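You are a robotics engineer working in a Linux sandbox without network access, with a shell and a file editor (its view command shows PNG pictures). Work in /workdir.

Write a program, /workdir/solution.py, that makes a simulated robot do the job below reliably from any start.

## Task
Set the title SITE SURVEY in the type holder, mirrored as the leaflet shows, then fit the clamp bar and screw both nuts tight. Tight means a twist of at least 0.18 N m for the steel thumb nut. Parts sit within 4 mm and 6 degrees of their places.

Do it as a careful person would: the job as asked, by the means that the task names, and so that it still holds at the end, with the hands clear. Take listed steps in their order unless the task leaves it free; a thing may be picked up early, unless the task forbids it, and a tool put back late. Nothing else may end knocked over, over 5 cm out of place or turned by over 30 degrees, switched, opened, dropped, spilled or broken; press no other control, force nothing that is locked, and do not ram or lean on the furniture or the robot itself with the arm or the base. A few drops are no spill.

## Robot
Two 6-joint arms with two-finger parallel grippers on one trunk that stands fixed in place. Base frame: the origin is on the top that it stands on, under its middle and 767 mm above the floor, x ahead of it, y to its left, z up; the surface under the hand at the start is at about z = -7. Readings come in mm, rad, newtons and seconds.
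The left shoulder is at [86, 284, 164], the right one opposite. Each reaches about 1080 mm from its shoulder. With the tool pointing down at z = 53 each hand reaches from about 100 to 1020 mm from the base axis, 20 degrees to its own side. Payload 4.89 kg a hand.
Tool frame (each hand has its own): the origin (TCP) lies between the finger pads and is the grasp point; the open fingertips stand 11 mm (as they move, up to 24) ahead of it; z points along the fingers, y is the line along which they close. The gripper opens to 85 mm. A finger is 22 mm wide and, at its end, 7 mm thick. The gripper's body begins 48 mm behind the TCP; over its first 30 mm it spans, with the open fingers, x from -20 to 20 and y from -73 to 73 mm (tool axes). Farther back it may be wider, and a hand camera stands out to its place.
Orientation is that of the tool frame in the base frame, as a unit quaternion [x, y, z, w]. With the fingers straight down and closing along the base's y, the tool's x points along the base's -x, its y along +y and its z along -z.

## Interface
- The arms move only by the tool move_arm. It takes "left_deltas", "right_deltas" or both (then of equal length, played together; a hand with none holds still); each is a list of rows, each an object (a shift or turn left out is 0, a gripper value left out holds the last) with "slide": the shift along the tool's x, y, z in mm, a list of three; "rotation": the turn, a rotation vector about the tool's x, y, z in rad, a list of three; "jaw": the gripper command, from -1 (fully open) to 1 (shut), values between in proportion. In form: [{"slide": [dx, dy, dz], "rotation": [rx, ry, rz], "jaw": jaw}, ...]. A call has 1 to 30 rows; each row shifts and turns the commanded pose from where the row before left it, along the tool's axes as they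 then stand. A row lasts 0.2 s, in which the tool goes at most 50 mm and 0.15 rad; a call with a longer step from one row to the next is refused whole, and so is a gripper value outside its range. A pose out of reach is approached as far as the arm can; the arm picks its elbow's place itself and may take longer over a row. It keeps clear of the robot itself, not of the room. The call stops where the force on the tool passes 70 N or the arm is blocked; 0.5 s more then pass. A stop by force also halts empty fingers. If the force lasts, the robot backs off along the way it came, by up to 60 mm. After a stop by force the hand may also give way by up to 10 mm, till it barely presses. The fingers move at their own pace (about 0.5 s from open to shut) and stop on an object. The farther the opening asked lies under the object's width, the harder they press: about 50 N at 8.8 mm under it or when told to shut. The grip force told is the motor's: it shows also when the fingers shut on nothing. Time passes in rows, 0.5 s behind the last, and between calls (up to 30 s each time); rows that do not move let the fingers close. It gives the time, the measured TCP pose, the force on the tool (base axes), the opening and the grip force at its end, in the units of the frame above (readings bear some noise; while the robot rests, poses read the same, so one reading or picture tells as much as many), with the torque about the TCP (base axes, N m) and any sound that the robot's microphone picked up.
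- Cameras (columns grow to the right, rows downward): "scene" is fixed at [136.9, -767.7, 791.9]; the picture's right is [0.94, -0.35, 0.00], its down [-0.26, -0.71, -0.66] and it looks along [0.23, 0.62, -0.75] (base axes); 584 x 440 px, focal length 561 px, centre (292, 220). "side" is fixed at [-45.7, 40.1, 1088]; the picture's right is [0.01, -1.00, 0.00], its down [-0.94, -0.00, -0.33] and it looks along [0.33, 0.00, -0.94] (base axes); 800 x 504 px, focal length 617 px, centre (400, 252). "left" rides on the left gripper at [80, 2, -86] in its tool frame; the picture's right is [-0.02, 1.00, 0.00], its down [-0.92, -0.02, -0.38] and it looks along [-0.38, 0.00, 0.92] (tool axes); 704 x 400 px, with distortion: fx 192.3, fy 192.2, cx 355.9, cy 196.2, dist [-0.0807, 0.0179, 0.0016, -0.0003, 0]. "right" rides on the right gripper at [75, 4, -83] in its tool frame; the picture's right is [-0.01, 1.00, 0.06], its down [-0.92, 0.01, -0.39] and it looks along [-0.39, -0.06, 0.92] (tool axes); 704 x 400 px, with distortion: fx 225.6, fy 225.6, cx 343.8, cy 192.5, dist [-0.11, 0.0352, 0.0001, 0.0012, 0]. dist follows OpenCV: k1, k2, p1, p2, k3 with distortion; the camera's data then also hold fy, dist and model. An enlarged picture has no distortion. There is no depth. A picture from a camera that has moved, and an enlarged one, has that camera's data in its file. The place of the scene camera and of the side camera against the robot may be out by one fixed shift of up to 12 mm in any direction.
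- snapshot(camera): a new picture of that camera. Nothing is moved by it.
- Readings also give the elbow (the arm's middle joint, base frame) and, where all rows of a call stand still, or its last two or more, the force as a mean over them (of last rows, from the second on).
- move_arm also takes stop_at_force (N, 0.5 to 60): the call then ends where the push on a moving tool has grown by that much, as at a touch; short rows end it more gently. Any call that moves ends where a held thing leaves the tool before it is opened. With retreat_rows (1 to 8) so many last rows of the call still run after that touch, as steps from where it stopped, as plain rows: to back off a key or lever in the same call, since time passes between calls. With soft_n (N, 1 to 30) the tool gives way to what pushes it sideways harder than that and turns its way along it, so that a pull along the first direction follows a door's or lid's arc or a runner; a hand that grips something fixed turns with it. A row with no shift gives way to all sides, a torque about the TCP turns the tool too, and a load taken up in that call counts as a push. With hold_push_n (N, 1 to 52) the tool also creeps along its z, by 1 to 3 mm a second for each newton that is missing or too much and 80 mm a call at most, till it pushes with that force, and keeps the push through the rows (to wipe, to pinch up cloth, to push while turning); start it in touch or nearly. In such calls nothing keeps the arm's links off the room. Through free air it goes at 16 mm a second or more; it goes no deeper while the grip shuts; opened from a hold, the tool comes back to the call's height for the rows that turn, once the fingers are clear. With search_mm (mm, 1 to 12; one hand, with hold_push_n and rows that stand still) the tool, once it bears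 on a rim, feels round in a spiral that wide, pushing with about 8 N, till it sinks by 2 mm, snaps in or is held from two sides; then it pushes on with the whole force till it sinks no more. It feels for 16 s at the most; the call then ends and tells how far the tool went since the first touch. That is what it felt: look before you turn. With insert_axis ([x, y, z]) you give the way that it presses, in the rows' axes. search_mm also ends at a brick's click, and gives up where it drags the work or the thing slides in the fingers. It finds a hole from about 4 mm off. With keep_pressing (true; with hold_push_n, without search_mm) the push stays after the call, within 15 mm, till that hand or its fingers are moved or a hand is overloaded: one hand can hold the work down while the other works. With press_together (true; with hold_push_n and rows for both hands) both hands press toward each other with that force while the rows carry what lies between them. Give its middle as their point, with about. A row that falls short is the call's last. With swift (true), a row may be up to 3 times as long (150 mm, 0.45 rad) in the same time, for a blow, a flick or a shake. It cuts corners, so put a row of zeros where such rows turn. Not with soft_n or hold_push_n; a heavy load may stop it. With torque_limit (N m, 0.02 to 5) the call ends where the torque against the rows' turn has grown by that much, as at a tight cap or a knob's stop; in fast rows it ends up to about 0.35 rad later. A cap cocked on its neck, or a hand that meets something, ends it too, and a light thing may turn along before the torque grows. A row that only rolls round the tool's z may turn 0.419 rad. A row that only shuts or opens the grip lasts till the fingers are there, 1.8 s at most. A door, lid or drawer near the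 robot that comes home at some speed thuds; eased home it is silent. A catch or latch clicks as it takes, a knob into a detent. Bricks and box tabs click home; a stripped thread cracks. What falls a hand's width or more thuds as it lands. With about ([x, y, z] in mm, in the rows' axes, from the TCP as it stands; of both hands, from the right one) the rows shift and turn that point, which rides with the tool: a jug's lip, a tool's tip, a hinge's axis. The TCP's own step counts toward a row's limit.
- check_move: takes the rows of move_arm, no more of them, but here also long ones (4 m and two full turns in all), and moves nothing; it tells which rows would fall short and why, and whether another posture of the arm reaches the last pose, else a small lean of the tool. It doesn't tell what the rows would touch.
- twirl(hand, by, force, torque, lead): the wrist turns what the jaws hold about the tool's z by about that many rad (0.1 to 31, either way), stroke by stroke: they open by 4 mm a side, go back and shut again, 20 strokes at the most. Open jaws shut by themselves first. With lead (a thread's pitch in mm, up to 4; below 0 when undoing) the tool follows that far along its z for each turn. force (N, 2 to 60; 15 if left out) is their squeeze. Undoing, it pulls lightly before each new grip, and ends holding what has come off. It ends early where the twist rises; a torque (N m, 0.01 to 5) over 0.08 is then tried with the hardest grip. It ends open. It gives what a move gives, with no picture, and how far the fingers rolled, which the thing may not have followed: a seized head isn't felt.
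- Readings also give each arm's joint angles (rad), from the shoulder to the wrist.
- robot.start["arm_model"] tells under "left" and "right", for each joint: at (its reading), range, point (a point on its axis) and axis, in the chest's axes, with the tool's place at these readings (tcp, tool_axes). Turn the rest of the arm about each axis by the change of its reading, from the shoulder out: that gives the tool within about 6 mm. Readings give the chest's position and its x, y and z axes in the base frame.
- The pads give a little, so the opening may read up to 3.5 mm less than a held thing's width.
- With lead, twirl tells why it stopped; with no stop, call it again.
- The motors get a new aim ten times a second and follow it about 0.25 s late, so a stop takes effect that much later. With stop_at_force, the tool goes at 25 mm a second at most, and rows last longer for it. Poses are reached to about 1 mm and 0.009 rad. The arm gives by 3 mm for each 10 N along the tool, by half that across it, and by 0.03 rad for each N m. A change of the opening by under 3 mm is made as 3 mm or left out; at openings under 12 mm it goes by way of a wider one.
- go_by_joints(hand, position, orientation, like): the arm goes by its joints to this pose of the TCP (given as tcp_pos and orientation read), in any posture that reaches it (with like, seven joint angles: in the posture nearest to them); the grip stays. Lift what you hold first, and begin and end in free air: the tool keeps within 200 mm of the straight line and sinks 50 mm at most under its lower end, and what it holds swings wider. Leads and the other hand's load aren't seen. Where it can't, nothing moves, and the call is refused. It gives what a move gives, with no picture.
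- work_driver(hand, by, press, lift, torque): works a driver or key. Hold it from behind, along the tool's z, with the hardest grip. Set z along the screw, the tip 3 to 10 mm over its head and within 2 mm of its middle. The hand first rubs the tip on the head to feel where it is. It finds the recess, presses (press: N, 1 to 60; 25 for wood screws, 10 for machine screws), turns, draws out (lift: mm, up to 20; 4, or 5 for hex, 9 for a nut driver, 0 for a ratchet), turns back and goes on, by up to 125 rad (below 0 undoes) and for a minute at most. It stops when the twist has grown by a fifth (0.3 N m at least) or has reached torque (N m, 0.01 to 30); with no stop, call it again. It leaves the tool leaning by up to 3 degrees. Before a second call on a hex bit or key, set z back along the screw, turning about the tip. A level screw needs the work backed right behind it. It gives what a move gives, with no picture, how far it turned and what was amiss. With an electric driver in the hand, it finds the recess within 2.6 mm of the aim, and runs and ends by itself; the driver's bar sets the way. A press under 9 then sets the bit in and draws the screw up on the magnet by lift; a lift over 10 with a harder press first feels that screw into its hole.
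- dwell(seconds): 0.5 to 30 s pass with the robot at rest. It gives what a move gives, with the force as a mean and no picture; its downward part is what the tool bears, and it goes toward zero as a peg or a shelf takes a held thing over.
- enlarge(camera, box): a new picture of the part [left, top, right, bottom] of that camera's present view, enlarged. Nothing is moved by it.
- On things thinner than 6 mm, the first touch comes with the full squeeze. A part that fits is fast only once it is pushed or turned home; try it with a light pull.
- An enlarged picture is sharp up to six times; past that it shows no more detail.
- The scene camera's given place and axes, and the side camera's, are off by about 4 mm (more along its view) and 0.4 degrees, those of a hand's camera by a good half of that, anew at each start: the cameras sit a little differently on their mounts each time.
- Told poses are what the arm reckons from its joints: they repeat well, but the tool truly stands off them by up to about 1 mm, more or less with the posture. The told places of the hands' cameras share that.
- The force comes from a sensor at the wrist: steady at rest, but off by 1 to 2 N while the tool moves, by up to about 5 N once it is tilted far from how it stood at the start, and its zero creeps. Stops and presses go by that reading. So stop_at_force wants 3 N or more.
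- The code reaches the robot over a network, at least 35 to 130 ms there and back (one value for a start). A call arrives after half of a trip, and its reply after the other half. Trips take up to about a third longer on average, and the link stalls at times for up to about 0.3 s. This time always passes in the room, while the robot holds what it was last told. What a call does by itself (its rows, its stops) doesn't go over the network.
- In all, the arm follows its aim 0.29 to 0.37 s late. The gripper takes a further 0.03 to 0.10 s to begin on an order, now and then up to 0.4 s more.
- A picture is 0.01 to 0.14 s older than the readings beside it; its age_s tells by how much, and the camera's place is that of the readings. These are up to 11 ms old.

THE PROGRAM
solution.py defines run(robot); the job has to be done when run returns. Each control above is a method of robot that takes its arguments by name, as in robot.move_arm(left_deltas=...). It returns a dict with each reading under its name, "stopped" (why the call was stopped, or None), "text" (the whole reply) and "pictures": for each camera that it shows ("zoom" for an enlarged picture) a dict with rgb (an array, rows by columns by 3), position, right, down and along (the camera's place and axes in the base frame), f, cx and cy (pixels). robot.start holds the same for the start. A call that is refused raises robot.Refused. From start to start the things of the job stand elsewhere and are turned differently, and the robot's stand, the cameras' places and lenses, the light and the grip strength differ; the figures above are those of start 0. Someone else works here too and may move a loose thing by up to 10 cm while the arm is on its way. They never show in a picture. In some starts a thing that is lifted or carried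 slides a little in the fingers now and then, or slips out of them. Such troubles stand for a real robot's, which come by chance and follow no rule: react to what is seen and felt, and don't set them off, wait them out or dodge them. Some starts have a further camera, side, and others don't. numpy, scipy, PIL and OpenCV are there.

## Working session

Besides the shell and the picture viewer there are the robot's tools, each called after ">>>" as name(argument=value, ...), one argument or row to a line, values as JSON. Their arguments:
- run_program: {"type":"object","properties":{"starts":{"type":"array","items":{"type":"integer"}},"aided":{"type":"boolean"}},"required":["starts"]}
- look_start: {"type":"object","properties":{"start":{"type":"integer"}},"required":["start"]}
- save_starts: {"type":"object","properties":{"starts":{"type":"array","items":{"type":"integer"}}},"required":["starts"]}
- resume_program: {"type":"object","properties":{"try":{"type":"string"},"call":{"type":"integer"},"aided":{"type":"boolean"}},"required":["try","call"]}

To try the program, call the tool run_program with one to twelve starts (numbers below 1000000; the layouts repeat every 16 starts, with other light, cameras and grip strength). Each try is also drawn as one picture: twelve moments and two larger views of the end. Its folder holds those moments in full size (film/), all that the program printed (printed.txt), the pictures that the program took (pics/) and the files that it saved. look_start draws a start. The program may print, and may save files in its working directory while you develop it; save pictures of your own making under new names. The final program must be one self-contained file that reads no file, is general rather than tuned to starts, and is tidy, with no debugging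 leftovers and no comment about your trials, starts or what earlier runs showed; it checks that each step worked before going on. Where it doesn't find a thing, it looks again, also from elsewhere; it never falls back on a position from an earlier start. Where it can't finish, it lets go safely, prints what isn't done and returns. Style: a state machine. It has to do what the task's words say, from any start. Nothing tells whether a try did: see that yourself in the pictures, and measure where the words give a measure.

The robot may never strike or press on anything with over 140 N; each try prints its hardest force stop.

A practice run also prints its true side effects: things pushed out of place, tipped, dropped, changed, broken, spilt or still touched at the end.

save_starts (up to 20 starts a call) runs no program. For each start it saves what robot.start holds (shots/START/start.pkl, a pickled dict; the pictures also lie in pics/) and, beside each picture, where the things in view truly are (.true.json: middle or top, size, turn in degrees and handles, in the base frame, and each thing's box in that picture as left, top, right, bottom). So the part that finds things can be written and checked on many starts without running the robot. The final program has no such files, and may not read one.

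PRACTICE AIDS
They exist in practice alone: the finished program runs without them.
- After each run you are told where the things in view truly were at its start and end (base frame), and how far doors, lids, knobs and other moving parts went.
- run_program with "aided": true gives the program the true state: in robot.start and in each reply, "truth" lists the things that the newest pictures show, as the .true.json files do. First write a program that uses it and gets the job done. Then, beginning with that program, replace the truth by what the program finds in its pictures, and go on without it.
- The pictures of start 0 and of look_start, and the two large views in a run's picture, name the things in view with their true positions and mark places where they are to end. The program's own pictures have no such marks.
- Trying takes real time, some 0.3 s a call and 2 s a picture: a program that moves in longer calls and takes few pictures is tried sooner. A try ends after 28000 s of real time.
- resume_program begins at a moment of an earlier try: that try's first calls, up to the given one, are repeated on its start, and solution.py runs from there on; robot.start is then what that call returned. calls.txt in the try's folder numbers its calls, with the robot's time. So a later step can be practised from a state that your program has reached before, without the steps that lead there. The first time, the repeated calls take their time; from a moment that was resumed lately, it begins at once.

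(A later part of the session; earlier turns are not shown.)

```bash
cd /workdir/dev; cat s2b_pieces.py s2c_survey.py s3_arm.py
```

```text
# ---------------------------------------------------------------- telling the type pieces


@lru_cache(None)
def box_turns():
    """A grid of all the ways that a box can stand, the level ones first."""
    leans = grid(4.0, 44, 44)
    leans = leans[np.argsort(np.linalg.norm(leans, axis=1))][:400]
    leans = from_rotvec(np.radians(at_height(leans, 0)))
    return (leans[:, None] @ np.array([turn(Z, yaw) for yaw in range(0, 90, 2)])).reshape(-1, 3, 3)


def likely_turns(views, middle, count=4):
    """The sets of box axes that explain most of the straight edges near the middle."""
    turns, detector = box_turns().astype(np.float32), cv2.createLineSegmentDetector()
    votes = np.zeros(len(turns))
    for view, channel in itertools.product(views, (0, 2)):
        lines = detector.detect(np.clip(view.smooth[..., channel] * 19 - 55, 0, 255).astype(np.uint8))[0]
        if lines is None:
            continue
        a, b = lines[:, 0, :2], lines[:, 0, 2:]
        lengths = np.linalg.norm(b - a, axis=1) / view.pixels_per_mm(middle)
        away = np.linalg.norm((a + b) / 2 - view.project(middle), axis=1) / view.pixels_per_mm(middle)
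        near = (lengths > 4) & (lengths < 30) & (away < 24)
        if near.any():
            normals = unit(np.cross(view.rays(a[near]), view.rays(b[near]))).astype(np.float32)
            breadth = np.sqrt(1.001 - (unit(middle - view.eye) @ turns) ** 2).astype(np.float32)
            misfit = (np.abs(normals @ turns) / breadth[:, None]).min(2)
            votes += np.exp(-(misfit / 0.04) ** 2) @ lengths[near]
    votes[:45] *= 1.1
    chosen = []
    for _ in range(count):
        chosen.append(box_turns()[votes.argmax()])
        votes[np.abs(chosen[-1].T @ turns).max(2).min(1) > np.cos(np.radians(9))] = -1
    return chosen


def likely_boxes(views, middle, rot, scale, others):
    """For a box with these axes, the best place for each size of piece: (support, size, pose)."""
    half = 27
    side = 2 * half + 1
    frame = Pose(rot, middle)
    voxels = frame(grid(1.0, half, half, half) * scale)
    free = np.ones((side, side, side), np.float32)
    for other in others:
        free.flat[other.distance(voxels) < 0.5] = 0
    sums, counts = {}, {}
    for view in views:
        pixels, eye = view.project(voxels.reshape(-1, side, 3)), frame.inverse()(view.eye)
        for axis in range(3):
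            running = (view.edge_support(pixels, rot[:, axis]).reshape(free.shape) * free).cumsum(axis, np.float32)
            a, b = (axis + 1) % 3, (axis + 2) % 3
            for i, j in itertools.product((0, 1), repeat=2):
                if eye[a] * (2 * i - 1) > 12 or eye[b] * (2 * j - 1) > 12:
                    sums[axis, i, j] = sums.get((axis, i, j), 0) + running
                    counts[axis, i, j] = counts.get((axis, i, j), 0) + 1
    boxes = []
    for narrow, width in itertools.product(range(3), range(10, 22)):
        size = np.full(3, 21)
        size[narrow] = width
        total, length = 0, 0
        for (axis, i, j), running in sums.items():
            for end, sign in ((0, -1), (1, 1)):
                corner = np.roll([end, i, j], axis) * size
                total = total + sign * running[tuple(slice(c, c + side - s) for c, s in zip(corner, size))]
            length += counts[axis, i, j] * size[axis]
        corner = np.array(np.unravel_index(total.argmax(), total.shape))
        boxes.append((total.max() / length, size, Pose(rot, frame((corner + size / 2 - half) * scale))))
    return boxes


QUARTER_TURNS = Rotation.create_group("O").as_matrix()


@lru_cache(None)
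def markings(letter):
    """The bright letter on the face and the small dark ones on two sides.

    Each is given as an image, the points of a somewhat larger patch around it, and its normal.
    """
    if letter == " ":
        return []
    small = glyph(letter, 0.34 * (WIDTHS[letter] - 2.25), 5.3)
    places = [(face_glyph(letter), 0.3, 1, Pose(pos=FACE * Z))]
    places += [(small, 0.12, -1, Pose(turn(Z, yaw)) @ Pose(turn(X, 90), (0, -DEPTH / 2, 15.6))) for yaw in (0, 180)]
    result = []
    for rings, pitch, sign, pose in places:
        half = ((rings[0].max(0) + 0.9) / pitch).astype(int)
        image = np.zeros(2 * half[::-1] + 1, np.uint8)
        cv2.fillPoly(image, [np.int32((ring / pitch + half) * 16) for ring in rings], 255, cv2.LINE_AA, 4)
        x, y = np.meshgrid(*(np.arange(-n, n + 1) * pitch for n in half + int(1.5 / pitch)))
        patch = pose(np.dstack([x, y, 0 * x]))
        result.append((sign * cv2.GaussianBlur(np.float32(image), (0, 0), 0.8), patch, pose.rot[:, 2]))
    return result


def likeness(piece, views):
    """Above zero where the views show the piece's markings, below zero where they lack them."""
    total = 0.0
    for (image, patch, normal), view in itertools.product(markings(piece.name), views):
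        facing = unit(piece.local(view.eye) - patch[0, 0]) @ normal
        if facing > 0.2:
            seen = sample(view.smooth, view.project(piece.world(patch))).sum(2)
            _, match, _, (x, y) = cv2.minMaxLoc(cv2.matchTemplate(seen, image, cv2.TM_CCOEFF_NORMED))
            contrast = seen[y:y + image.shape[0], x:x + image.shape[1]].std()
            total += facing * (match * min(1.0, contrast) - 0.5)
    return total / len(views)


def identify(views, middle, scale, others):
    """The type piece that best explains the views of this place, the others aside."""
    coarse = [view.reduced(middle, 3.5) for view in views]
    turns = likely_turns([view.reduced(middle, 6) for view in views], middle)
    _, size, box = max((found for rot in turns for found in likely_boxes(coarse, middle, rot, scale, others)),
                       key=lambda found: found[0])
    guesses = [Body(letter, piece_shape(letter), box @ Pose(rot, -scale * rot @ piece_shape(letter).middle), scale)
               for letter, rot in itertools.product(WIDTHS, QUARTER_TURNS)
               if np.abs(np.abs(rot) @ piece_size(letter) - size).max() < 2.5]
    letters = sorted((piece for piece in guesses if piece.name != " "), key=lambda piece: -likeness(piece, views))
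    spaces = [piece for piece in guesses if piece.name == " " and piece.up[2] > -0.3]
    pieces = [fit(seek([piece], views, 0.6, (1.3, 1.3, 1.9), others), views, (1.0, 0.7, 0.5, 0.4),
                  (3, 3, 3, 4, 4, 4, 0 if piece.name in TITLE else 0.1), others) for piece in letters[:4] + spaces]
    return levelled(max(pieces, key=lambda piece: piece.score + 2 * likeness(piece, views)))

# ---------------------------------------------------------------- the survey from above

SHEET_WIDTH = 400
CELL = 2.0
CELLS = np.dstack(np.meshgrid(np.arange(0, 800, CELL), np.arange(-720, 720, CELL), indexing="ij"))


def cell_of(points):
    """The column and row of the maps at which the points lie."""
    return ((points[..., :2] - CELLS[0, 0]) / CELL)[..., ::-1]


def within_work(point):
    """Whether the point is on the middle of the desk, where the parts are laid out."""
    return point[0] < 575 and abs(point[1]) < 495


def blur(image, mm):
    return cv2.GaussianBlur(image, (0, 0), mm / CELL)


def small_blobs(image):
    """By how much each pixel stands out in a patch that is short in every direction."""
    ground = np.full_like(image, -np.inf)
    for end in np.round(circle(0, 0, 17, 16)[:8]).astype(int):
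        line = cv2.line(np.zeros((35, 35), np.uint8), (17 - end).tolist(), (17 + end).tolist(), 1)
        ground = np.maximum(ground, cv2.morphologyEx(image, cv2.MORPH_OPEN, line | line[::-1, ::-1]))
    return image - ground


def peaks(image, count, apart):
    """The cells with the highest values, so many mm apart."""
    image, found = image.copy(), []
    for _ in range(count):
        found.append(np.unravel_index(image.argmax(), image.shape))
        cv2.circle(image, [int(i) for i in found[-1][::-1]], int(apart / CELL), -1e9, -1)
    return found


class Survey:
    """Maps of the desk, made from views from high above it.

    brass tells where a small thing is yellower and darker than its surroundings; edges holds
    their strength and twice their heading as a complex number.
    """

    def __init__(self, views, level):
        self.views, self.level = views, level
        self.weight, self.brass, self.clutter = np.zeros((3, *CELLS.shape[:2]))
        self.edges = np.zeros(CELLS.shape[:2], complex)
        self.open = np.uint8((CELLS[..., 0] < 660) & (np.abs(CELLS[..., 1]) < 600))
        for view in views:
            self.add(view)
        for layer in (self.brass, self.clutter, self.edges):
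            layer /= self.weight + 0.05

    def add(self, view):
        rows, columns = view.rgb.shape[:2]
        corners = view.on_level([(0, 0), (columns, 0), (0, rows), (columns, rows)], self.level)
        corners = np.maximum((corners[:, :2] - CELLS[0, 0]) / CELL, 0).astype(int)
        window = tuple(map(slice, corners.min(0), corners.max(0)))
        shape = CELLS[window].shape[:2]
        points = at_height(CELLS[window].reshape(-1, 2), self.level)
        shown = view.shows(points).reshape(shape)
        points = points.reshape(*shape, 3)
        view = view.reduced(points.mean((0, 1)), 1.5 / CELL)
        colour = np.log(sample(view.rgb, view.project(points)).astype(np.float32) + 12)
        inside = cv2.distanceTransform(np.pad(shown, 1).astype(np.uint8), cv2.DIST_L2, 3)[1:-1, 1:-1]
        weight = np.clip((inside - 2) / 8, 0, 1) * np.exp(-((points[..., 1] - view.eye[1]) / 110) ** 2)

        yellow = small_blobs(colour[..., :2].mean(2) - colour[..., 2])
        dark = small_blobs(-colour[..., 2])
        slope = cv2.Sobel(colour, -1, 0, 1, scale=0.25) + 1j * cv2.Sobel(colour, -1, 1, 0, scale=0.25)
        energy = (np.abs(slope) ** 2).sum(2)
        self.weight[window] += weight
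        self.brass[window] += weight * np.clip(1.5 * (yellow + dark) - 0.5, 0, 1)
        self.clutter[window] += weight * energy / (energy + 0.1)
        self.edges[window] -= weight * (slope ** 2).sum(2) / (energy + 0.03)

    def rule_out(self, points, radius):
        """Takes the desk within the radius of the points out of all further searches."""
        for cell in np.unique(np.round(cell_of(points)).astype(int), axis=0):
            cv2.circle(self.open, cell.tolist(), int(radius / CELL), 0, -1)

    def views_of(self, points):
        """The views that look down on the points most steeply."""
        views = [view for view in self.views if view.shows(points).mean() > 0.25]
        return sorted(views, key=lambda view: abs(view.eye[1] - points[:, 1].mean()))[:4]

    def brass_spots(self, least):
        """The likely places of type pieces, the likeliest first."""
        strength = blur(self.brass * self.open, 6)
        return [np.r_[CELLS[cell], self.level] for cell in peaks(strength, 24, 22) if strength[cell] > least]

    def has_brass(self, spot):
        """Whether the spot is still worth a look."""
        return sample(blur(self.brass * self.open, 6), cell_of(spot[None, None]))[0, 0] > 0.11

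    def matches(self, body, yaws, count):
        """The body at the level poses where its outline from above matches the edges best."""
        shape, seen = body.shape, body.shape.seen_from(np.array([1.0, 1.0, 1e4]))
        spectrum = np.fft.fft2(blur(self.edges.real, 1.5) + 1j * blur(self.edges.imag, 1.5))
        best, best_yaw = np.zeros((2, *spectrum.shape))
        for yaw in yaws:
            points, tangents = (v[seen] @ turn(Z, yaw).T[:, :2] for v in (shape.points, shape.tangents))
            pattern = np.zeros_like(spectrum)
            pattern[tuple(np.round(points * body.scale / CELL).astype(int).T)] = (tangents @ (1, 1j)) ** 2
            score = np.fft.ifft2(spectrum * np.fft.fft2(pattern).conj()).real / np.abs(pattern).sum()
            best_yaw[score > best], best = yaw, np.maximum(best, score)
        return [body.at(Pose(turn(Z, best_yaw[cell]), np.r_[CELLS[cell], body.pose.pos[2]]))
                for cell in peaks(best * self.open, count, 18)]

    @cached_property
    def clutter_near(self):
        unseen = np.float32(self.weight < 0.2)
        return cv2.dilate(blur(np.float32(self.clutter), 3) + unseen, np.ones((21, 21)))

    def untidiness(self, points):
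        """From 0 to 1, how much there is on the desk around each of a two-dimensional array of points."""
        return sample(self.clutter_near, cell_of(points))


def stereo_points(first, second, level):
    """The corners in the first view, placed in space by finding them again in the second."""
    grey, other = (view.smooth.sum(2) for view in (first, second))
    corners = cv2.goodFeaturesToTrack(grey, 400, 0.003, 5)
    if corners is None:
        return np.zeros((0, 3))
    depths = (first.eye[2] - level + 25) / np.linspace(1, 2.4, 220)
    rays = first.rays(corners[:, 0])
    points = first.eye - (rays / rays[:, 2:])[:, None] * depths[:, None]
    pixels = second.project(points).astype(np.float32)
    patches = [np.array([sample(image, at + offset) for offset in np.float32(grid(1.5, 4.5, 4.5))])
               for image, at in ((grey, corners), (other, pixels))]
    a, b = (patch - patch.mean(0) for patch in patches)
    likeness = (a * b).mean(0) / np.sqrt((a.var(0) + 0.1) * (b.var(0) + 0.1))
    best = likeness.argmax(1)
    rival = np.where(np.abs(np.arange(len(depths)) - best[:, None]) > 6, likeness, 0).max(1)
    lowest_shown = second.shows(points[:, 0])
    sure = lowest_shown & (likeness.max(1) > np.maximum(0.8, rival + 0.08))
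    return points[sure, best[sure]]


def dense(points, radius, count):
    """The points that have so many others near them."""
    return points[cKDTree(points).query_ball_point(points, radius, return_length=True) > count]


def upright_sheet(points, level):
    """A grid of points over a standing sheet, if many of the points lie on one."""
    best = np.zeros(len(points), bool)
    for a, b, c in np.random.default_rng(0).choice(points, (300, 3)):
        normal = unit(np.cross(b - a, c - a))
        on_it = np.abs((points - a) @ normal) < 4
        if 0.1 < abs(normal[2]) < 0.75 and on_it.sum() > best.sum():
            best = on_it
    if best.sum() < 30:
        return points[:0]
    middle = points[best].mean(0)
    normal = np.linalg.svd(points[best] - middle, full_matrices=False)[2][2]
    along = unit(np.cross(normal, Z))
    along *= np.sign(along[0])
    up = np.cross(along, normal)
    spread = (points[best] - middle) @ along
    far_end = max(spread.max(), spread.min() + SHEET_WIDTH)
    return np.array([middle + along * a + up * (z - middle[2]) / up[2]
                     for a in np.arange(spread.min() - 18, far_end + 24, 12)
                     for z in np.arange(level - 15, level + 300, 12)])


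def tall_things(views, level):
    """Points on whatever stands higher than the parts, and under them down to the desk."""
    points = np.vstack([stereo_points(a, b, level) for a, b in zip(views, views[2:])
                        if np.linalg.norm(a.eye - b.eye) < 120])
    points = dense(points[points[:, 2] > level + 38], 30, 5)
    if not len(points):
        return points
    sheet = upright_sheet(points, level)
    if len(sheet):
        points = points[cKDTree(sheet).query(points)[0] > 12]
    columns = [(x, y, z) for x, y, top in points for z in np.arange(level, top + 30, 12)]
    return np.vstack([sheet, np.unique(np.round(np.reshape(columns, (-1, 3)) / 10), axis=0) * 10])


# ---------------------------------------------------------------- the arms

OPEN = 85.0
ROW_MM, ROW_DEGREES, ROWS_PER_CALL = 45.0, 8.2, 30
TOOL_LENGTH, WRIST_LENGTH, JOINT_RADIUS = 242.0, 100.0, 62.0
LEAST_SPAN, MOST_SPAN, MOST_ROLL = 163.0, 790.0, 166.0


class Setback(Exception):
    """A step did not work out; the state machine decides how to go on."""


def upright(yaw, lean=0.0):
    """The tool pointing down, turned by yaw about the vertical and leant about its own y."""
    return turn(Z, yaw) @ DOWN @ turn(Y, lean)


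def rows_along(path):
    deltas = [a.inverse() @ b for a, b in zip(path, path[1:])]
    return [{"slide": delta.pos.tolist(), "rotation": rotvec(delta.rot).tolist()} for delta in deltas]


def calls_of(rows):
    return [rows[first:first + ROWS_PER_CALL] for first in range(0, len(rows), ROWS_PER_CALL)]


class Arm:
    """One arm with its gripper and its camera. readings is shared by both arms."""

    def __init__(self, robot, name, readings):
        self.robot, self.name, self.readings = robot, name, readings
        self.side = 1 if name == "left" else -1
        model = robot.start["arm_model"][name]
        self.base = np.add(model["point"][0], robot.start["chest position"])
        self.sideways = abs(np.subtract(model["tcp"], model["point"][0]) @ model["axis"][1])
        self.park = Pose(DOWN, (330, 450 * self.side, 300))
        self.lens = robot.start["pictures"][name]
        self.told_mount = self.pose.inverse() @ camera_pose(self.lens)
        self.mount, self.mount_score = self.told_mount, 0.0

    def read(self, what):
        return np.array(self.readings[f"{self.name}_{what}"], float)

    @property
    def pose(self):
        return Pose(Rotation.from_quat(self.read("orientation")).as_matrix(), self.read("tcp_pos"))

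    @property
    def gap(self):
        return float(self.read("finger_gap"))

    @property
    def force(self):
        return self.read("force")

    def joints(self, pos, axis):
        """The middles of the three wrist joints, from the hand inward, for a tool at pos along axis."""
        last = pos - TOOL_LENGTH * axis
        reach = (last - self.base)[:2]
        offset = np.degrees(np.arcsin(min(1.0, self.sideways / np.linalg.norm(reach))))
        left = turn(Z, heading(reach) + self.side * offset) @ Y
        middle = last - WRIST_LENGTH * unit(np.cross(axis, left))
        return np.array([last, middle, middle + self.side * self.sideways * left])

    def posed(self, pos, axis, roll):
        """The pose of the tool along the axis, with the last joint at this angle."""
        last, middle, _ = self.joints(pos, axis)
        x = unit(middle - last)
        return Pose(np.c_[x, np.cross(axis, x), axis] @ turn(Z, -roll), pos)

    def roll(self, pose):
        return -heading(pose.rot[:, 0] @ self.posed(pose.pos, pose.rot[:, 2], 0).rot)

    def reaches(self, pose, spare=0.0):
        """Whether the arm gets to the pose without folding up, stretching out or winding up its wrist."""
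        span = np.linalg.norm(self.joints(pose.pos, pose.rot[:, 2])[2] - self.base)
        return LEAST_SPAN + spare < span < MOST_SPAN - spare and abs(self.roll(pose)) < MOST_ROLL - spare

    def bodies(self, pose, gap):
        return Body("hand", gripper_shape(round(gap)), pose), Body("camera", CAMERA_HOUSING, pose @ self.mount)

    def path(self, goals, step=ROW_MM):
        """Poses a row apart, along straight lines from where the tool is through the goals."""
        path = [self.pose]
        for goal in goals:
            ends = [np.r_[pose.pos, pose.rot[:, 2], self.roll(pose)] for pose in (path[-1], goal)]
            if len(path) > 1 and np.allclose(*ends):
                continue
            count = int(abs(ends[1][6] - ends[0][6]) / 90)
            excess = 1.001
            while excess > 1:
                count = int(count * excess) + 1
                leg = [self.posed(v[:3], unit(v[3:6]), v[6]) for v in np.linspace(*ends, count + 1)]
                excess = max(max(np.linalg.norm(b.pos - a.pos) / step, degrees_between(a.rot, b.rot) / ROW_DEGREES)
                             for a, b in zip(leg, leg[1:]))
                if count > 200:
                    raise Setback("the way leads through a dead point of the wrist")
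            path += leg[1:]
        return path

    def call(self, control, **arguments):
        try:
            reply = getattr(self.robot, control)(**arguments)
        except self.robot.Refused as refusal:
            raise Setback(f"{control} was refused: {refusal}") from None
        self.readings.update(reply)
        return reply

    def play(self, rows, **options):
        for part in calls_of(rows):
            stopped = self.call("move_arm", **{f"{self.name}_deltas": part}, **options)["stopped"]
            if stopped:
                raise Setback(f"the {self.name} arm stopped: {stopped}")

    def can_follow(self, path):
        picks = np.unique(np.linspace(0, len(path) - 1, ROWS_PER_CALL).round().astype(int))
        reply = self.call("check_move", **{f"{self.name}_deltas": rows_along([path[i] for i in picks])})
        return f"{self.name} hand would fall short" not in reply

    def follow(self, path, opening=None, **options):
        rows = rows_along(path)
        if opening is not None:
            rows[0]["jaw"] = 1 - 2 * opening / OPEN
        self.play(rows, **options)
        if np.linalg.norm(self.pose.pos - path[-1].pos) > 10 or degrees_between(self.pose.rot, path[-1].rot) > 4:
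            raise Setback(f"the {self.name} arm fell short of its goal")

    def move(self, *goals, step=ROW_MM, **options):
        self.follow(self.path(goals, step), **options)

    def settle(self, goal, points, tolerance, tries):
        """Comes in to the goal again until the points (tool frame) land within tolerance across the tool."""
        for _ in range(tries):
            miss = goal.inverse()(self.pose(points)) - points
            if np.abs(miss[:, :2]).max() < tolerance and np.abs(miss[:, 2]).mean() < 1.0:
                return
            self.move(goal.backed(2.5), goal, stop_at_force=10)
            tolerance *= 1.05

    def touch(self, goal, force):
        """Creeps toward the goal till something pushes back with this force; returns whether it did."""
        rows = rows_along(self.path([goal], 1.2))
        return any(self.call("move_arm", stop_at_force=force, **{f"{self.name}_deltas": part})["stopped"]
                   for part in calls_of(rows))

    def grip(self, opening):
        self.play([{"jaw": 1 - 2 * float(np.clip(opening, 0, OPEN)) / OPEN}, {}])

    def picture(self, points, margin):
        """An enlarged picture that shows the points, with so many mm around them."""
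        lens, local = self.lens, (self.pose @ self.mount).inverse()(np.atleast_2d(points))
        tangents = np.vstack([(local[:, :2] + m) / np.maximum(local[:, 2:], 30) for m in (-margin, margin)])
        low, high = np.clip([tangents.min(0), tangents.max(0)], -1.5, 1.5)
        rim = (low + high + np.array([[-1, 0], [0, -1], [1, 0], [0, 1]]) * (high - low)) / 2
        matrix = np.array([[lens["f"], 0, lens["cx"]], [0, lens.get("fy", lens["f"]), lens["cy"]], Z])
        distortion = np.array(lens.get("dist", np.zeros(5)), float)
        pixels = cv2.projectPoints(at_height(rim, 1.0), np.zeros(3), np.zeros(3), matrix, distortion)[0][:, 0]
        whole = np.array(lens["rgb"].shape[1::-1])
        size = whole * np.clip((np.ptp(pixels, axis=0) / whole).max(), 1 / 6, 1)
        corner = np.clip((pixels.min(0) + pixels.max(0) - size) / 2, 0, whole - size)
        box = [int(round(v)) for v in (*corner, *(corner + size))]
        picture = self.call("enlarge", camera=self.name, box=box)["pictures"]["zoom"]
        return View(picture, camera_pose(picture) @ self.told_mount.inverse(), self.mount, self.gap)

    def calibrate(self):
        """Corrects the camera's place on the tool by the open fingers, unless that is done."""
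        if self.mount_score < 0.88:
            views = [self.picture(self.pose([[11, 46 * s, -20], [0, 46 * s, 20]]), 8) for s in (-1, 1)]
            mount, score = true_mount(views, self.gap)
            if score > max(self.mount_score, 0.5):
                self.mount, self.mount_score = mount, score
```

```bash
cd /workdir/dev; cat s4_plan.py s5_bench.py
```

```text
# ---------------------------------------------------------------- room to move, and ways to hold a part

HOVER = 45.0
ROOMY = 25.0
MOST_LEAN = 57.0


def stand_points(arms):
    """Points on the robot's own stand: the feet and plates of the arms, and the pole between them."""
    points = [at_height(circle(0, 0, 62 if z < 130 else 35), z) for z in range(0, 400, 12)]
    for arm in arms:
        points += [at_height(circle(*arm.base[:2], 76), z) for z in range(0, 110, 12)]
        points.append(at_height(grid(12, 96, 96) + arm.base[:2], 2))
    return np.vstack(points)


class Obstacles:
    """Points that a hand has to stay clear of, above a desk."""

    def __init__(self, points, desk):
        self.points, self.tree, self.desk = points, cKDTree(points), desk

    def room(self, arm, pose, gap, load=None):
        """The least distance from the wrist, the hand and its load (tool frame) to an obstacle."""
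        joints = arm.joints(pose.pos, pose.rot[:, 2])
        room = min(self.tree.query(joints)[0].min(), joints[:, 2].min() - self.desk) - JOINT_RADIUS
        for body in (*arm.bodies(pose, gap), *([load.at(pose @ load.pose)] if load else [])):
            half = np.ptp(body.shape.corners, axis=0) / 2 + ROOMY
            near = self.points[np.all(np.abs(body.local(self.points) - body.shape.middle) < half, 1)]
            room = min(room, body.distance(near).min(initial=ROOMY))
        return room


def crowding(room):
    """The cost of working with so little room."""
    return 10 * np.exp(-room / 4) if room > -1 else np.inf


def cheapest(options, surcharge):
    """Of the (cost, option) pairs, the option that costs least with its surcharge, or None."""
    best, least = None, np.inf
    for cost, option in sorted(options, key=lambda pair: pair[0]):
        if cost > least - 0.1:
            break
        cost += surcharge(option)
        if cost < least:
            best, least = option, cost
    return best


@dataclass
class Grasp:
    """A way to take a part. hold is the tool's pose in the part's frame.

    rest is None if the part can go to its seat like this. Otherwise it is put down on the way,
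    with the axis rest pointing up, and taken anew.
    """

    arm: Arm
    part: Body
    hold: Pose
    width: float
    opening: float
    rest: np.ndarray = None

    @property
    def tool(self):
        return self.part.pose @ self.hold


def variants(part):
    """The part in each of the frames that its symmetry makes alike."""
    count = {"nut": 24, "bar": 2, "I": 2, " ": 2}.get(part.name, 1)
    return [part.turned(turn(Z, 360 * i / count)) for i in range(count)]


def seating_holds(part):
    """The holds with which the fingers clear the holder and what is on it, and the width between them.

    A piece is held with the pads' edges just short of the side that meets its neighbour.
    """
    scale = part.scale
    if part.name == "nut":
        width, yaws, tip = 2 * NUT_RADIUS, (0,), (0, 0, 4.2)
    elif part.name == "bar":
        width, yaws, tip = 2 * KNOB_RADIUS, (-90, 90), (0, -2, BAR_THICKNESS * scale + 2)
    else:
        width, yaws, tip = DEPTH, (0, 180), (WIDTHS[part.name] * scale / 2 - 12.4, 0, (FENCE_TOP - FLOOR) * scale + 2.3)
    width *= scale
    return [Pose(upright(yaw), tip).backed(tip_ahead(width)) for yaw in yaws], width


def handle_of(part):
    """The middle of what the fingers may take, the points that they must stay above, and the ways to close."""
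    if part.name in WIDTHS:
        closings = [(s * axis, size) for axis, size in zip((X, Y, Z), piece_size(part.name)) for s in (-1, 1)]
        return part.shape.middle, part.shape.corners, closings
    axes = at_height(circle(0, 0, 1, 24), 0)
    if part.name == "nut":
        return NUT.middle, NUT.corners, [(axis, 2 * NUT_RADIUS) for axis in axes]
    collar = at_height(circle(0, 0, 1), BAR_THICKNESS)
    return Z * (BAR_THICKNESS + KNOB_TOP) / 2, collar, [(axis, 2 * KNOB_RADIUS) for axis in axes]


def shifting_holds(arm, part, rest):
    """The holds by which the part can be lifted as it lies and put down with the axis rest up.

    Each comes with the width between the fingers and a cost.
    """
    middle, ground, closings = handle_of(part)
    ups = np.array([part.up, rest])
    for closing, width in closings:
        if np.abs(ups @ closing).max() > 0.55:
            continue
        width *= part.scale
        down = unit(across(-ups.sum(0), closing))
        for lean in range(-52, 53, 4):
            rot = turn(closing, lean) @ np.c_[np.cross(closing, down), closing, down]
            if max(degrees_between(-rot[:, 2], up) for up in ups) > MOST_LEAN:
                continue
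            hold, raised = Pose(rot, middle * part.scale).backed(tip_ahead(width) - 3), 0.0
            for up in ups:
                hand, camera = arm.bodies(hold, width + 4)
                bulk = np.vstack([hand.corners[hand.shape.corners[:, 2] < -30], camera.corners])
                floor = part.scale * (ground @ up).min()
                lift = max(0.0, floor + 1.3 - (hand.corners @ up).min(), floor + 10 - (bulk @ up).min())
                hold, raised = hold.shifted(lift * unit(across(up, closing))), raised + lift
            if raised < 6:
                yield hold, width, abs(lean) / 30 + raised / 3


def rests_of(part):
    """The axes that may point up after putting the part down, each with the steps that it leaves to do."""
    if part.name in WIDTHS and part.up[2] < 0.7:
        return [(Z, 1)] + [(axis, 2) for axis in (X, -X, Y, -Y)]
    return [(Z, 1)]


def roughness(grasp):
    """From 0 to 1, how clearly edges show on the ground where the fingertips come down close to it."""
    part, half = grasp.part, grasp.opening / 2
    ground = part.corners[:, 2].min()
    tips = grid(1.0, PAD_HALF_WIDTH, half + PAD_THICKNESS + 1)
    tips = grasp.tool(at_height(tips[np.abs(tips[:, 1]) > grasp.width / 2 + 1], tip_ahead(grasp.opening)))
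    tips = at_height(tips[tips[:, 2] < ground + 9, :2], ground)
    found = [0.0]
    for view in part.views:
        shown = view.shows(tips) & ~part.hides(tips, view.eye, 2.0)
        if shown.sum() > 20:
            energy = sample(view.reduced(part.middle, 2.0).structure, view.project(tips[None, shown]))[0] @ (1, 0, 1)
            found.append(np.sort(energy / (energy + 1.5))[-20:].mean())
    return max(found)


# ---------------------------------------------------------------- what is on the desk, and getting about on it

SURE_FIT = {"holder": 0.42, "bar": 0.45, "nut": 0.45}


def sure_of(body, views):
    """Whether a fitted body really is what the views show."""
    if body.name in WIDTHS:
        return body.score > 0.55 and likeness(body, views) > -0.03
    return body.score > SURE_FIT[body.name]


class Bench:
    """What the robot knows about the desk. One arm works at a time while the other is parked."""

    def __init__(self, robot):
        readings = dict(robot.start)
        self.arms = [Arm(robot, name, readings) for name in ("left", "right")]
        self.desk = -7.0
        self.fixed = stand_points(self.arms)
        self.survey = None
        self.holder = None
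        self.seated = 0
        self.loose = []
        self.failed_poses = []

    def seat(self, index):
        """The part that belongs in this seat, as it would sit there."""
        name, place = SEATS[index]
        return Body(name, shape_of(name), Pose(self.holder.pose.rot, self.holder.world(place)), self.holder.scale)

    def seated_parts(self):
        return [self.seat(index) for index in range(self.seated)]

    def things(self):
        return self.loose + ([self.holder, *self.seated_parts()] if self.holder else [])

    def things_near(self, point, radius):
        return [thing for thing in self.things() if thing.distance(point)[0] < radius]

    def missing(self):
        """How many of each part are still needed and not found."""
        return Counter(name for name, _ in SEATS[self.seated:]) - Counter(part.name for part in self.loose)

    def obstacles(self, things=None):
        things = self.things() if things is None else things
        return Obstacles(np.vstack([self.fixed, *(thing.points for thing in things)]), self.desk)

    def distrust(self, pose):
        """The cost of trying a pose that is like one that failed."""
        return sum(8 * np.exp(-degrees_between(pose.rot, failed.rot) / 30 - np.linalg.norm(pose.pos - failed.pos) / 30)
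                   for failed in self.failed_poses)

    # -------------------------------- moving

    def use(self, arm):
        if arm is not self.arm:
            self.travel(self.arm.park, OPEN)
            self.arm = arm
        return arm

    def routes(self, start, goal):
        """Lists of poses on the way, from the most direct to the most roundabout."""
        base, hub = self.arm.base, np.array([340.0, 150 * self.arm.side, self.desk + 150])

        def aside(pose, height, radius):
            outward = across(pose.pos - base, Z)
            rise = max(0.0, self.desk + height - pose.pos[2])
            return pose.shifted(rise * Z + unit(outward) * max(0.0, radius - np.linalg.norm(outward)))

        yield []
        for height, radius in ((100, 0), (100, 290), (130, 0), (180, 0), (180, 330)):
            yield [aside(start, height, 0), aside(start, height, radius),
                   aside(goal, height, radius), aside(goal, height, 0)]
        for radius in (0, 290):
            yield [aside(start, 120, radius), Pose(goal.rot, hub), aside(goal, 120, radius)]
            yield [aside(start, 120, radius), Pose(start.rot, hub), Pose(goal.rot, hub), aside(goal, 120, radius)]

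    def travel(self, goal, opening=None, load=None):
        """Takes the working arm to the goal by a way that is clear and that it can follow."""
        arm, obstacles, start = self.arm, self.obstacles(), self.arm.pose

        def room(pose):
            return obstacles.room(arm, pose, opening or arm.gap, load)

        enough, tight = min(14, room(start) - 1, room(goal) - 1), []
        for route in self.routes(start, goal):
            path = arm.path([*route, goal])
            if all(arm.reaches(pose, -3) for pose in path[1:]):
                least = min(map(room, path))
                if least < enough:
                    tight.append((least, path))
                elif arm.can_follow(path):
                    return arm.follow(path, opening)
        for least, path in sorted(tight, key=lambda pair: -pair[0]):
            if least > min(2, enough - 3) and arm.can_follow(path):
                return arm.follow(path, opening)
        self.failed_poses.append(goal)
        raise Setback(f"the {arm.name} arm has no clear way")

    # -------------------------------- looking

    def scan(self, shift):
        """Maps the desk from a row of stations high above it, set off by shift (mm)."""
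        views = []
        for arm in sorted(self.arms, key=lambda arm: arm is not self.arm):
            self.use(arm)
            rot = upright(-90 * arm.side, 12)
            for y in arm.side * (np.arange(510, -60, -90) + shift):
                self.travel(Pose(rot, np.array([380 - abs(shift), y, 330]) - rot @ arm.mount.pos), OPEN)
                arm.calibrate()
                for span in ((90, 400), (400, 790)):
                    views.append(arm.picture([(x, y + side, 0) for x in span for side in (-95, 95)], 0))
        self.survey = Survey(views, self.desk + 15)
        self.fixed = np.vstack([stand_points(self.arms), tall_things(views, self.survey.level)])
        self.survey.rule_out(self.fixed, 12)

    def look(self, point, radius, earlier):
        """A close view of the point, from another direction than the earlier views."""
        obstacles, options = self.obstacles(), []
        for arm, lean, height in itertools.product(self.arms, (0, 18, 34), (65, 115)):
            axis = turn(np.cross(Z, point - arm.base), lean) @ -Z
            for roll in range(-150, 151, 30):
                pose = arm.posed(point - height * axis, axis, roll)
                sight = pose(arm.mount.pos) - point
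                novelty = min([38, *(degrees_between(sight, view.eye - point) for view in earlier)])
                effort = degrees_between(arm.pose.rot, pose.rot) / 90 + lean / 8 + height / 12
                options.append((effort - novelty / 4 + self.arm_cost(arm, point), (arm, pose)))

        def surcharge(option):
            arm, pose = option
            if not arm.reaches(pose, 4):
                return np.inf
            return crowding(obstacles.room(arm, pose, OPEN) - 6) + self.distrust(pose)

        choice = cheapest(options, surcharge)
        if choice is None:
            raise Setback("no hand gets to look there")
        arm = self.use(choice[0])
        self.travel(choice[1], OPEN)
        return arm.picture(point, radius)

    def arm_cost(self, arm, point):
        beyond = -arm.side * point[1]
        return np.inf if beyond > 230 else max(0.0, beyond - 60) / 40 + 3.0 * (arm is not self.arm)

    def inspect_piece(self, place):
        """Looks at the place from more and more sides till it is clear what piece lies there, if any."""
        views, others = [self.look(place, 32, [])], self.things_near(place, 40)
        while len(views) < 4:
            views.append(self.look(place, 30, views))
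            piece = replace(identify(views, place, self.holder.scale, others), views=tuple(views))
            marks = likeness(piece, views)
            if piece.score < 0.3 + 0.05 * len(views) and marks < 0.2:
                return None
            if piece.score > 0.55 and marks > 0.2 or piece.name == " " and piece.score > 0.8 and len(views) > 2:
                break
            place = (place + piece.middle) / 2
        if any(other.distance(piece.middle)[0] < 2 for other in others):
            return None
        clear = piece.score > 0.7 if piece.name == " " else piece.score > 0.55 and marks > 0.04
        return piece if clear else replace(piece, name="unknown")

    def inspect_nut(self, guess):
        views, others = [], self.things_near(guess.middle, 40)
        for _ in range(2):
            views.append(self.look(guess.middle, 30, views))
        nut = locate(guess, views, (10, 10, 10), (4, 4, 0), others)
        if nut.score < 0.6:
            nut = best_of([nut, locate(guess, views, (10, 10, 10), (30, 30, 0), others)])
        return replace(levelled(nut), views=tuple(views)) if sure_of(nut, views) else None

    def views_along(self, body):
        """Close views of both ends of the holder or the bar, or as near to them as a hand gets."""
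        views = []
        for end in sorted((-1, 1), key=lambda end: -self.arm.side * body.world(end * X)[1]):
            point = body.world(body.shape.middle + 88 * end * X)
            if min(np.linalg.norm(across(point - arm.base, Z)) for arm in self.arms) < 150:
                point = body.middle
            for index in range(2):
                views.append(self.look(point, 55, views[len(views) - index:]))
        return views

    def inspect_bar(self, guess):
        views = self.views_along(guess)
        bar = locate(guess, views, (8, 10, 12), (35, 5, 2.5), self.things_near(guess.middle, 140))
        return bar if sure_of(bar, views) else None

    def inspect_holder(self, guess, growth=0.0):
        self.holder = guess
        views = self.views_along(guess)
        holder = locate(guess, views, (5, 5, 5), (0, 0, 2.5), self.seated_parts(), growth)
        self.holder = holder if sure_of(holder, views) else None
        if self.holder:
            self.desk = holder.pose.pos[2]

    def reinspect(self, part):
        """Replaces what is known of a loose part by what its place shows now."""
        self.loose = [other for other in self.loose if other is not part]
        if part.name in WIDTHS:
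            found = self.inspect_piece(part.middle)
        else:
            found = self.inspect_bar(part) if part.name == "bar" else self.inspect_nut(part)
        if found:
            self.loose.append(found)

    def pictures_of(self, part):
        """Views of the part from where the hand is."""
        if part.name == "bar":
            return [self.arm.picture(part.world([[0, 0, 10], [125 * end, 0, 4]]), 16) for end in (-1, 1)]
        return [self.arm.picture(part.middle, 24)]

    def track_holder(self, views, *loads):
        """Follows the holder, which is light enough to slide a little."""
        self.follow_holder(self.holder, views, [*self.seated_parts(), *loads])

    def track_row(self, views, load):
        """Follows the holder together with the pieces in it, which tell where the row ends."""
        self.follow_holder(replace(self.holder, shape=holder_with_row(self.seated)), views, [load])

    def follow_holder(self, body, views, others):
        seen = track(body, views, (2, 2, 0.1, 0, 0, 0.7), (6, 6, 0), (0, 0, 4), others)
        if not sure_of(seen, views):
            raise Setback("the holder is not where it was")
        self.holder = self.holder.at(seen.pose)

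    def leads(self, name, shape, scales, yaws, count):
        """Where the survey shows something like this shape, the likeliest first."""
        found = []
        for scale in scales:
            for guess in self.survey.matches(Body(name, shape, Pose(pos=(self.desk + 3) * Z), scale), yaws, count):
                views = self.survey.views_of(guess.points)
                found.append(search(guess, views, 1.5, (6, 6, 12), (0, 0, 1.5), ()))
        return sorted(found, key=lambda body: -body.score)

    def find_holder(self):
        for lead in self.leads("holder", HOLDER, np.arange(0.88, 1.13, 0.02), range(0, 360, 3), 1)[:2]:
            self.inspect_holder(lead, growth=0.03)
            if self.holder:
                return

    def find_parts(self):
        """Follows the survey's leads to the bar, the nuts and the type pieces that are still missing."""
        scales = [self.holder.scale]
        for thing in self.things():
            self.note(thing)
        if "bar" in self.missing():
            self.follow_up(self.leads("bar", BAR, scales, range(0, 180, 2), 4)[:2], self.inspect_bar, {"bar"})
        if "nut" in self.missing():
            self.follow_up(self.leads("nut", NUT, scales, [0], 24)[:6], self.inspect_nut, {"nut"})
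        spots = [spot for spot in self.survey.brass_spots(0.27) if within_work(spot)]
        self.follow_up(sorted(spots, key=lambda spot: -self.arm.side * spot[1]), self.inspect_piece)
        self.follow_up(self.survey.brass_spots(0.12)[:8], self.inspect_piece, set(TITLE))

    def follow_up(self, leads, inspect, wanted=None):
        """Inspects the leads, all of them or till nothing of what is wanted is missing."""
        for lead in leads:
            place = lead.middle if isinstance(lead, Body) else lead
            if wanted and not wanted & set(self.missing()):
                return
            if place is lead and not self.survey.has_brass(place):
                continue
            try:
                part = inspect(lead)
            except Setback as setback:
                print(f"A place could not be inspected: {setback}.")
                continue
            if part:
                self.loose.append(part)
                self.note(part)
            elif place is lead:
                self.survey.rule_out(place[None], 12)

    def note(self, thing):
        """Keeps a thing that is known from turning up as a lead."""
        if thing is not self.holder:
            self.survey.rule_out(np.vstack([thing.points, (thing.points + thing.middle) / 2]), 6)

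    # -------------------------------- choosing

    def seat_cost(self, arm, tool):
        """The cost of working at the holder with the tool at this pose."""
        if not all(arm.reaches(pose, 4) for pose in (tool, tool.backed(HOVER))):
            return np.inf
        return crowding(self.obstacles([]).room(arm, tool, 35))

    def plan_grasp(self, part):
        """The best way to take the part to the next seat."""
        obstacles = self.obstacles([thing for thing in self.things() if thing is not part])
        seat, options = self.seat(self.seated), []
        arms = [arm for arm in self.arms if self.arm_cost(arm, part.middle) < np.inf]
        holds, width = seating_holds(part)
        pairs = list(itertools.product(arms, holds))
        costs = [0.0 if part.name == "nut" else self.seat_cost(arm, seat.pose @ hold) for arm, hold in pairs]
        for (arm, hold), cost in zip(pairs, costs):
            if cost < np.inf and degrees_between(part.up, Z) < 45:
                options += [(cost - min(costs), Grasp(arm, alike, hold, width, width)) for alike in variants(part)]
        for arm, (rest, steps) in itertools.product(arms, rests_of(part)):
            options += [(5 * steps + cost, Grasp(arm, part, hold, width, width, rest))
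                        for hold, width, cost in shifting_holds(arm, part, rest)]
        options = [(cost + extra + self.arm_cost(grasp.arm, part.middle) / 2, replace(grasp, opening=grasp.width + play))
                   for cost, grasp in options for play, extra in ((14, 0.0), (6, 1.0))]

        def surcharge(grasp):
            arm, poses = grasp.arm, (grasp.tool, grasp.tool.backed(HOVER))
            lowest = arm.bodies(grasp.tool, grasp.opening)[0].corners[:, 2].min()
            if lowest < self.desk or not all(arm.reaches(pose, 4) for pose in poses):
                return np.inf
            room = min(obstacles.room(arm, pose, gap) for pose, gap in zip(poses + poses[:1], [grasp.opening] * 2 + [grasp.width]))
            return crowding(room) + 6 * roughness(grasp) + sum(map(self.distrust, poses))

        grasp = cheapest(options, surcharge)
        if grasp is None:
            raise Setback(f"no hand gets at the {words_for(part.name)}")
        return grasp

    def plan_strokes(self, pos, stroke):
        """The upright turn of the tool at pos from which it has the most room for strokes of so many degrees."""
        arm = self.arm
        costs = {yaw: self.seat_cost(arm, Pose(upright(yaw), pos)) for yaw in range(0, 360, 10)}
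        options = [(degrees_between(upright(yaw), arm.pose.rot) / 400, yaw) for yaw in costs]
        yaw = cheapest(options, lambda yaw: max(costs[(yaw - by) % 360] for by in range(-20, stroke + 30, 10)))
        if yaw is None:
            raise Setback("there is no room to turn the hand")
        return upright(yaw)

    def plan_rest(self, load, rest):
        """The tool's pose that puts the load on a clear patch of the desk with the axis rest up."""
        arm, obstacles, options = self.arm, self.obstacles(), []
        spots = at_height(grid(20, 140, 400) + (340, 0), self.desk)
        spots = spots[(np.linalg.norm(across(spots - arm.base, Z), axis=1) > 295)
                      & (arm.side * spots[:, 1] > -120)]
        for yaw in range(0, 360, 30):
            rot = turn(Z, yaw) @ swing(rest, Z)
            lying = load.at(Pose(rot))
            lying = lying.at(Pose(rot, -np.r_[lying.middle[:2], lying.corners[:, 2].min()]))
            outline = spots[:, None] + lying.points[::7]
            tool = lying.pose @ load.pose.inverse()
            apart = obstacles.tree.query(outline)[0].min(1)
            costs = (12 * self.survey.untidiness(outline).max(1) + 40 * np.exp(-apart / 14)
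                     + np.linalg.norm(spots - arm.pose.pos, axis=1) / 200 + degrees_between(tool.rot, arm.pose.rot) / 200)
            options += [(cost, tool.shifted(spot)) for cost, spot in zip(costs, spots)]

        def surcharge(tool):
            if not all(arm.reaches(pose, 10) for pose in (tool, tool.shifted(HOVER * Z), tool.backed(HOVER))):
                return np.inf
            return crowding(obstacles.room(arm, tool, arm.gap + 14) - 6) + self.distrust(tool.shifted(HOVER * Z))

        tool = cheapest(options, surcharge)
        if tool is None:
            raise Setback("there is no clear patch to put a part on")
        return tool
```

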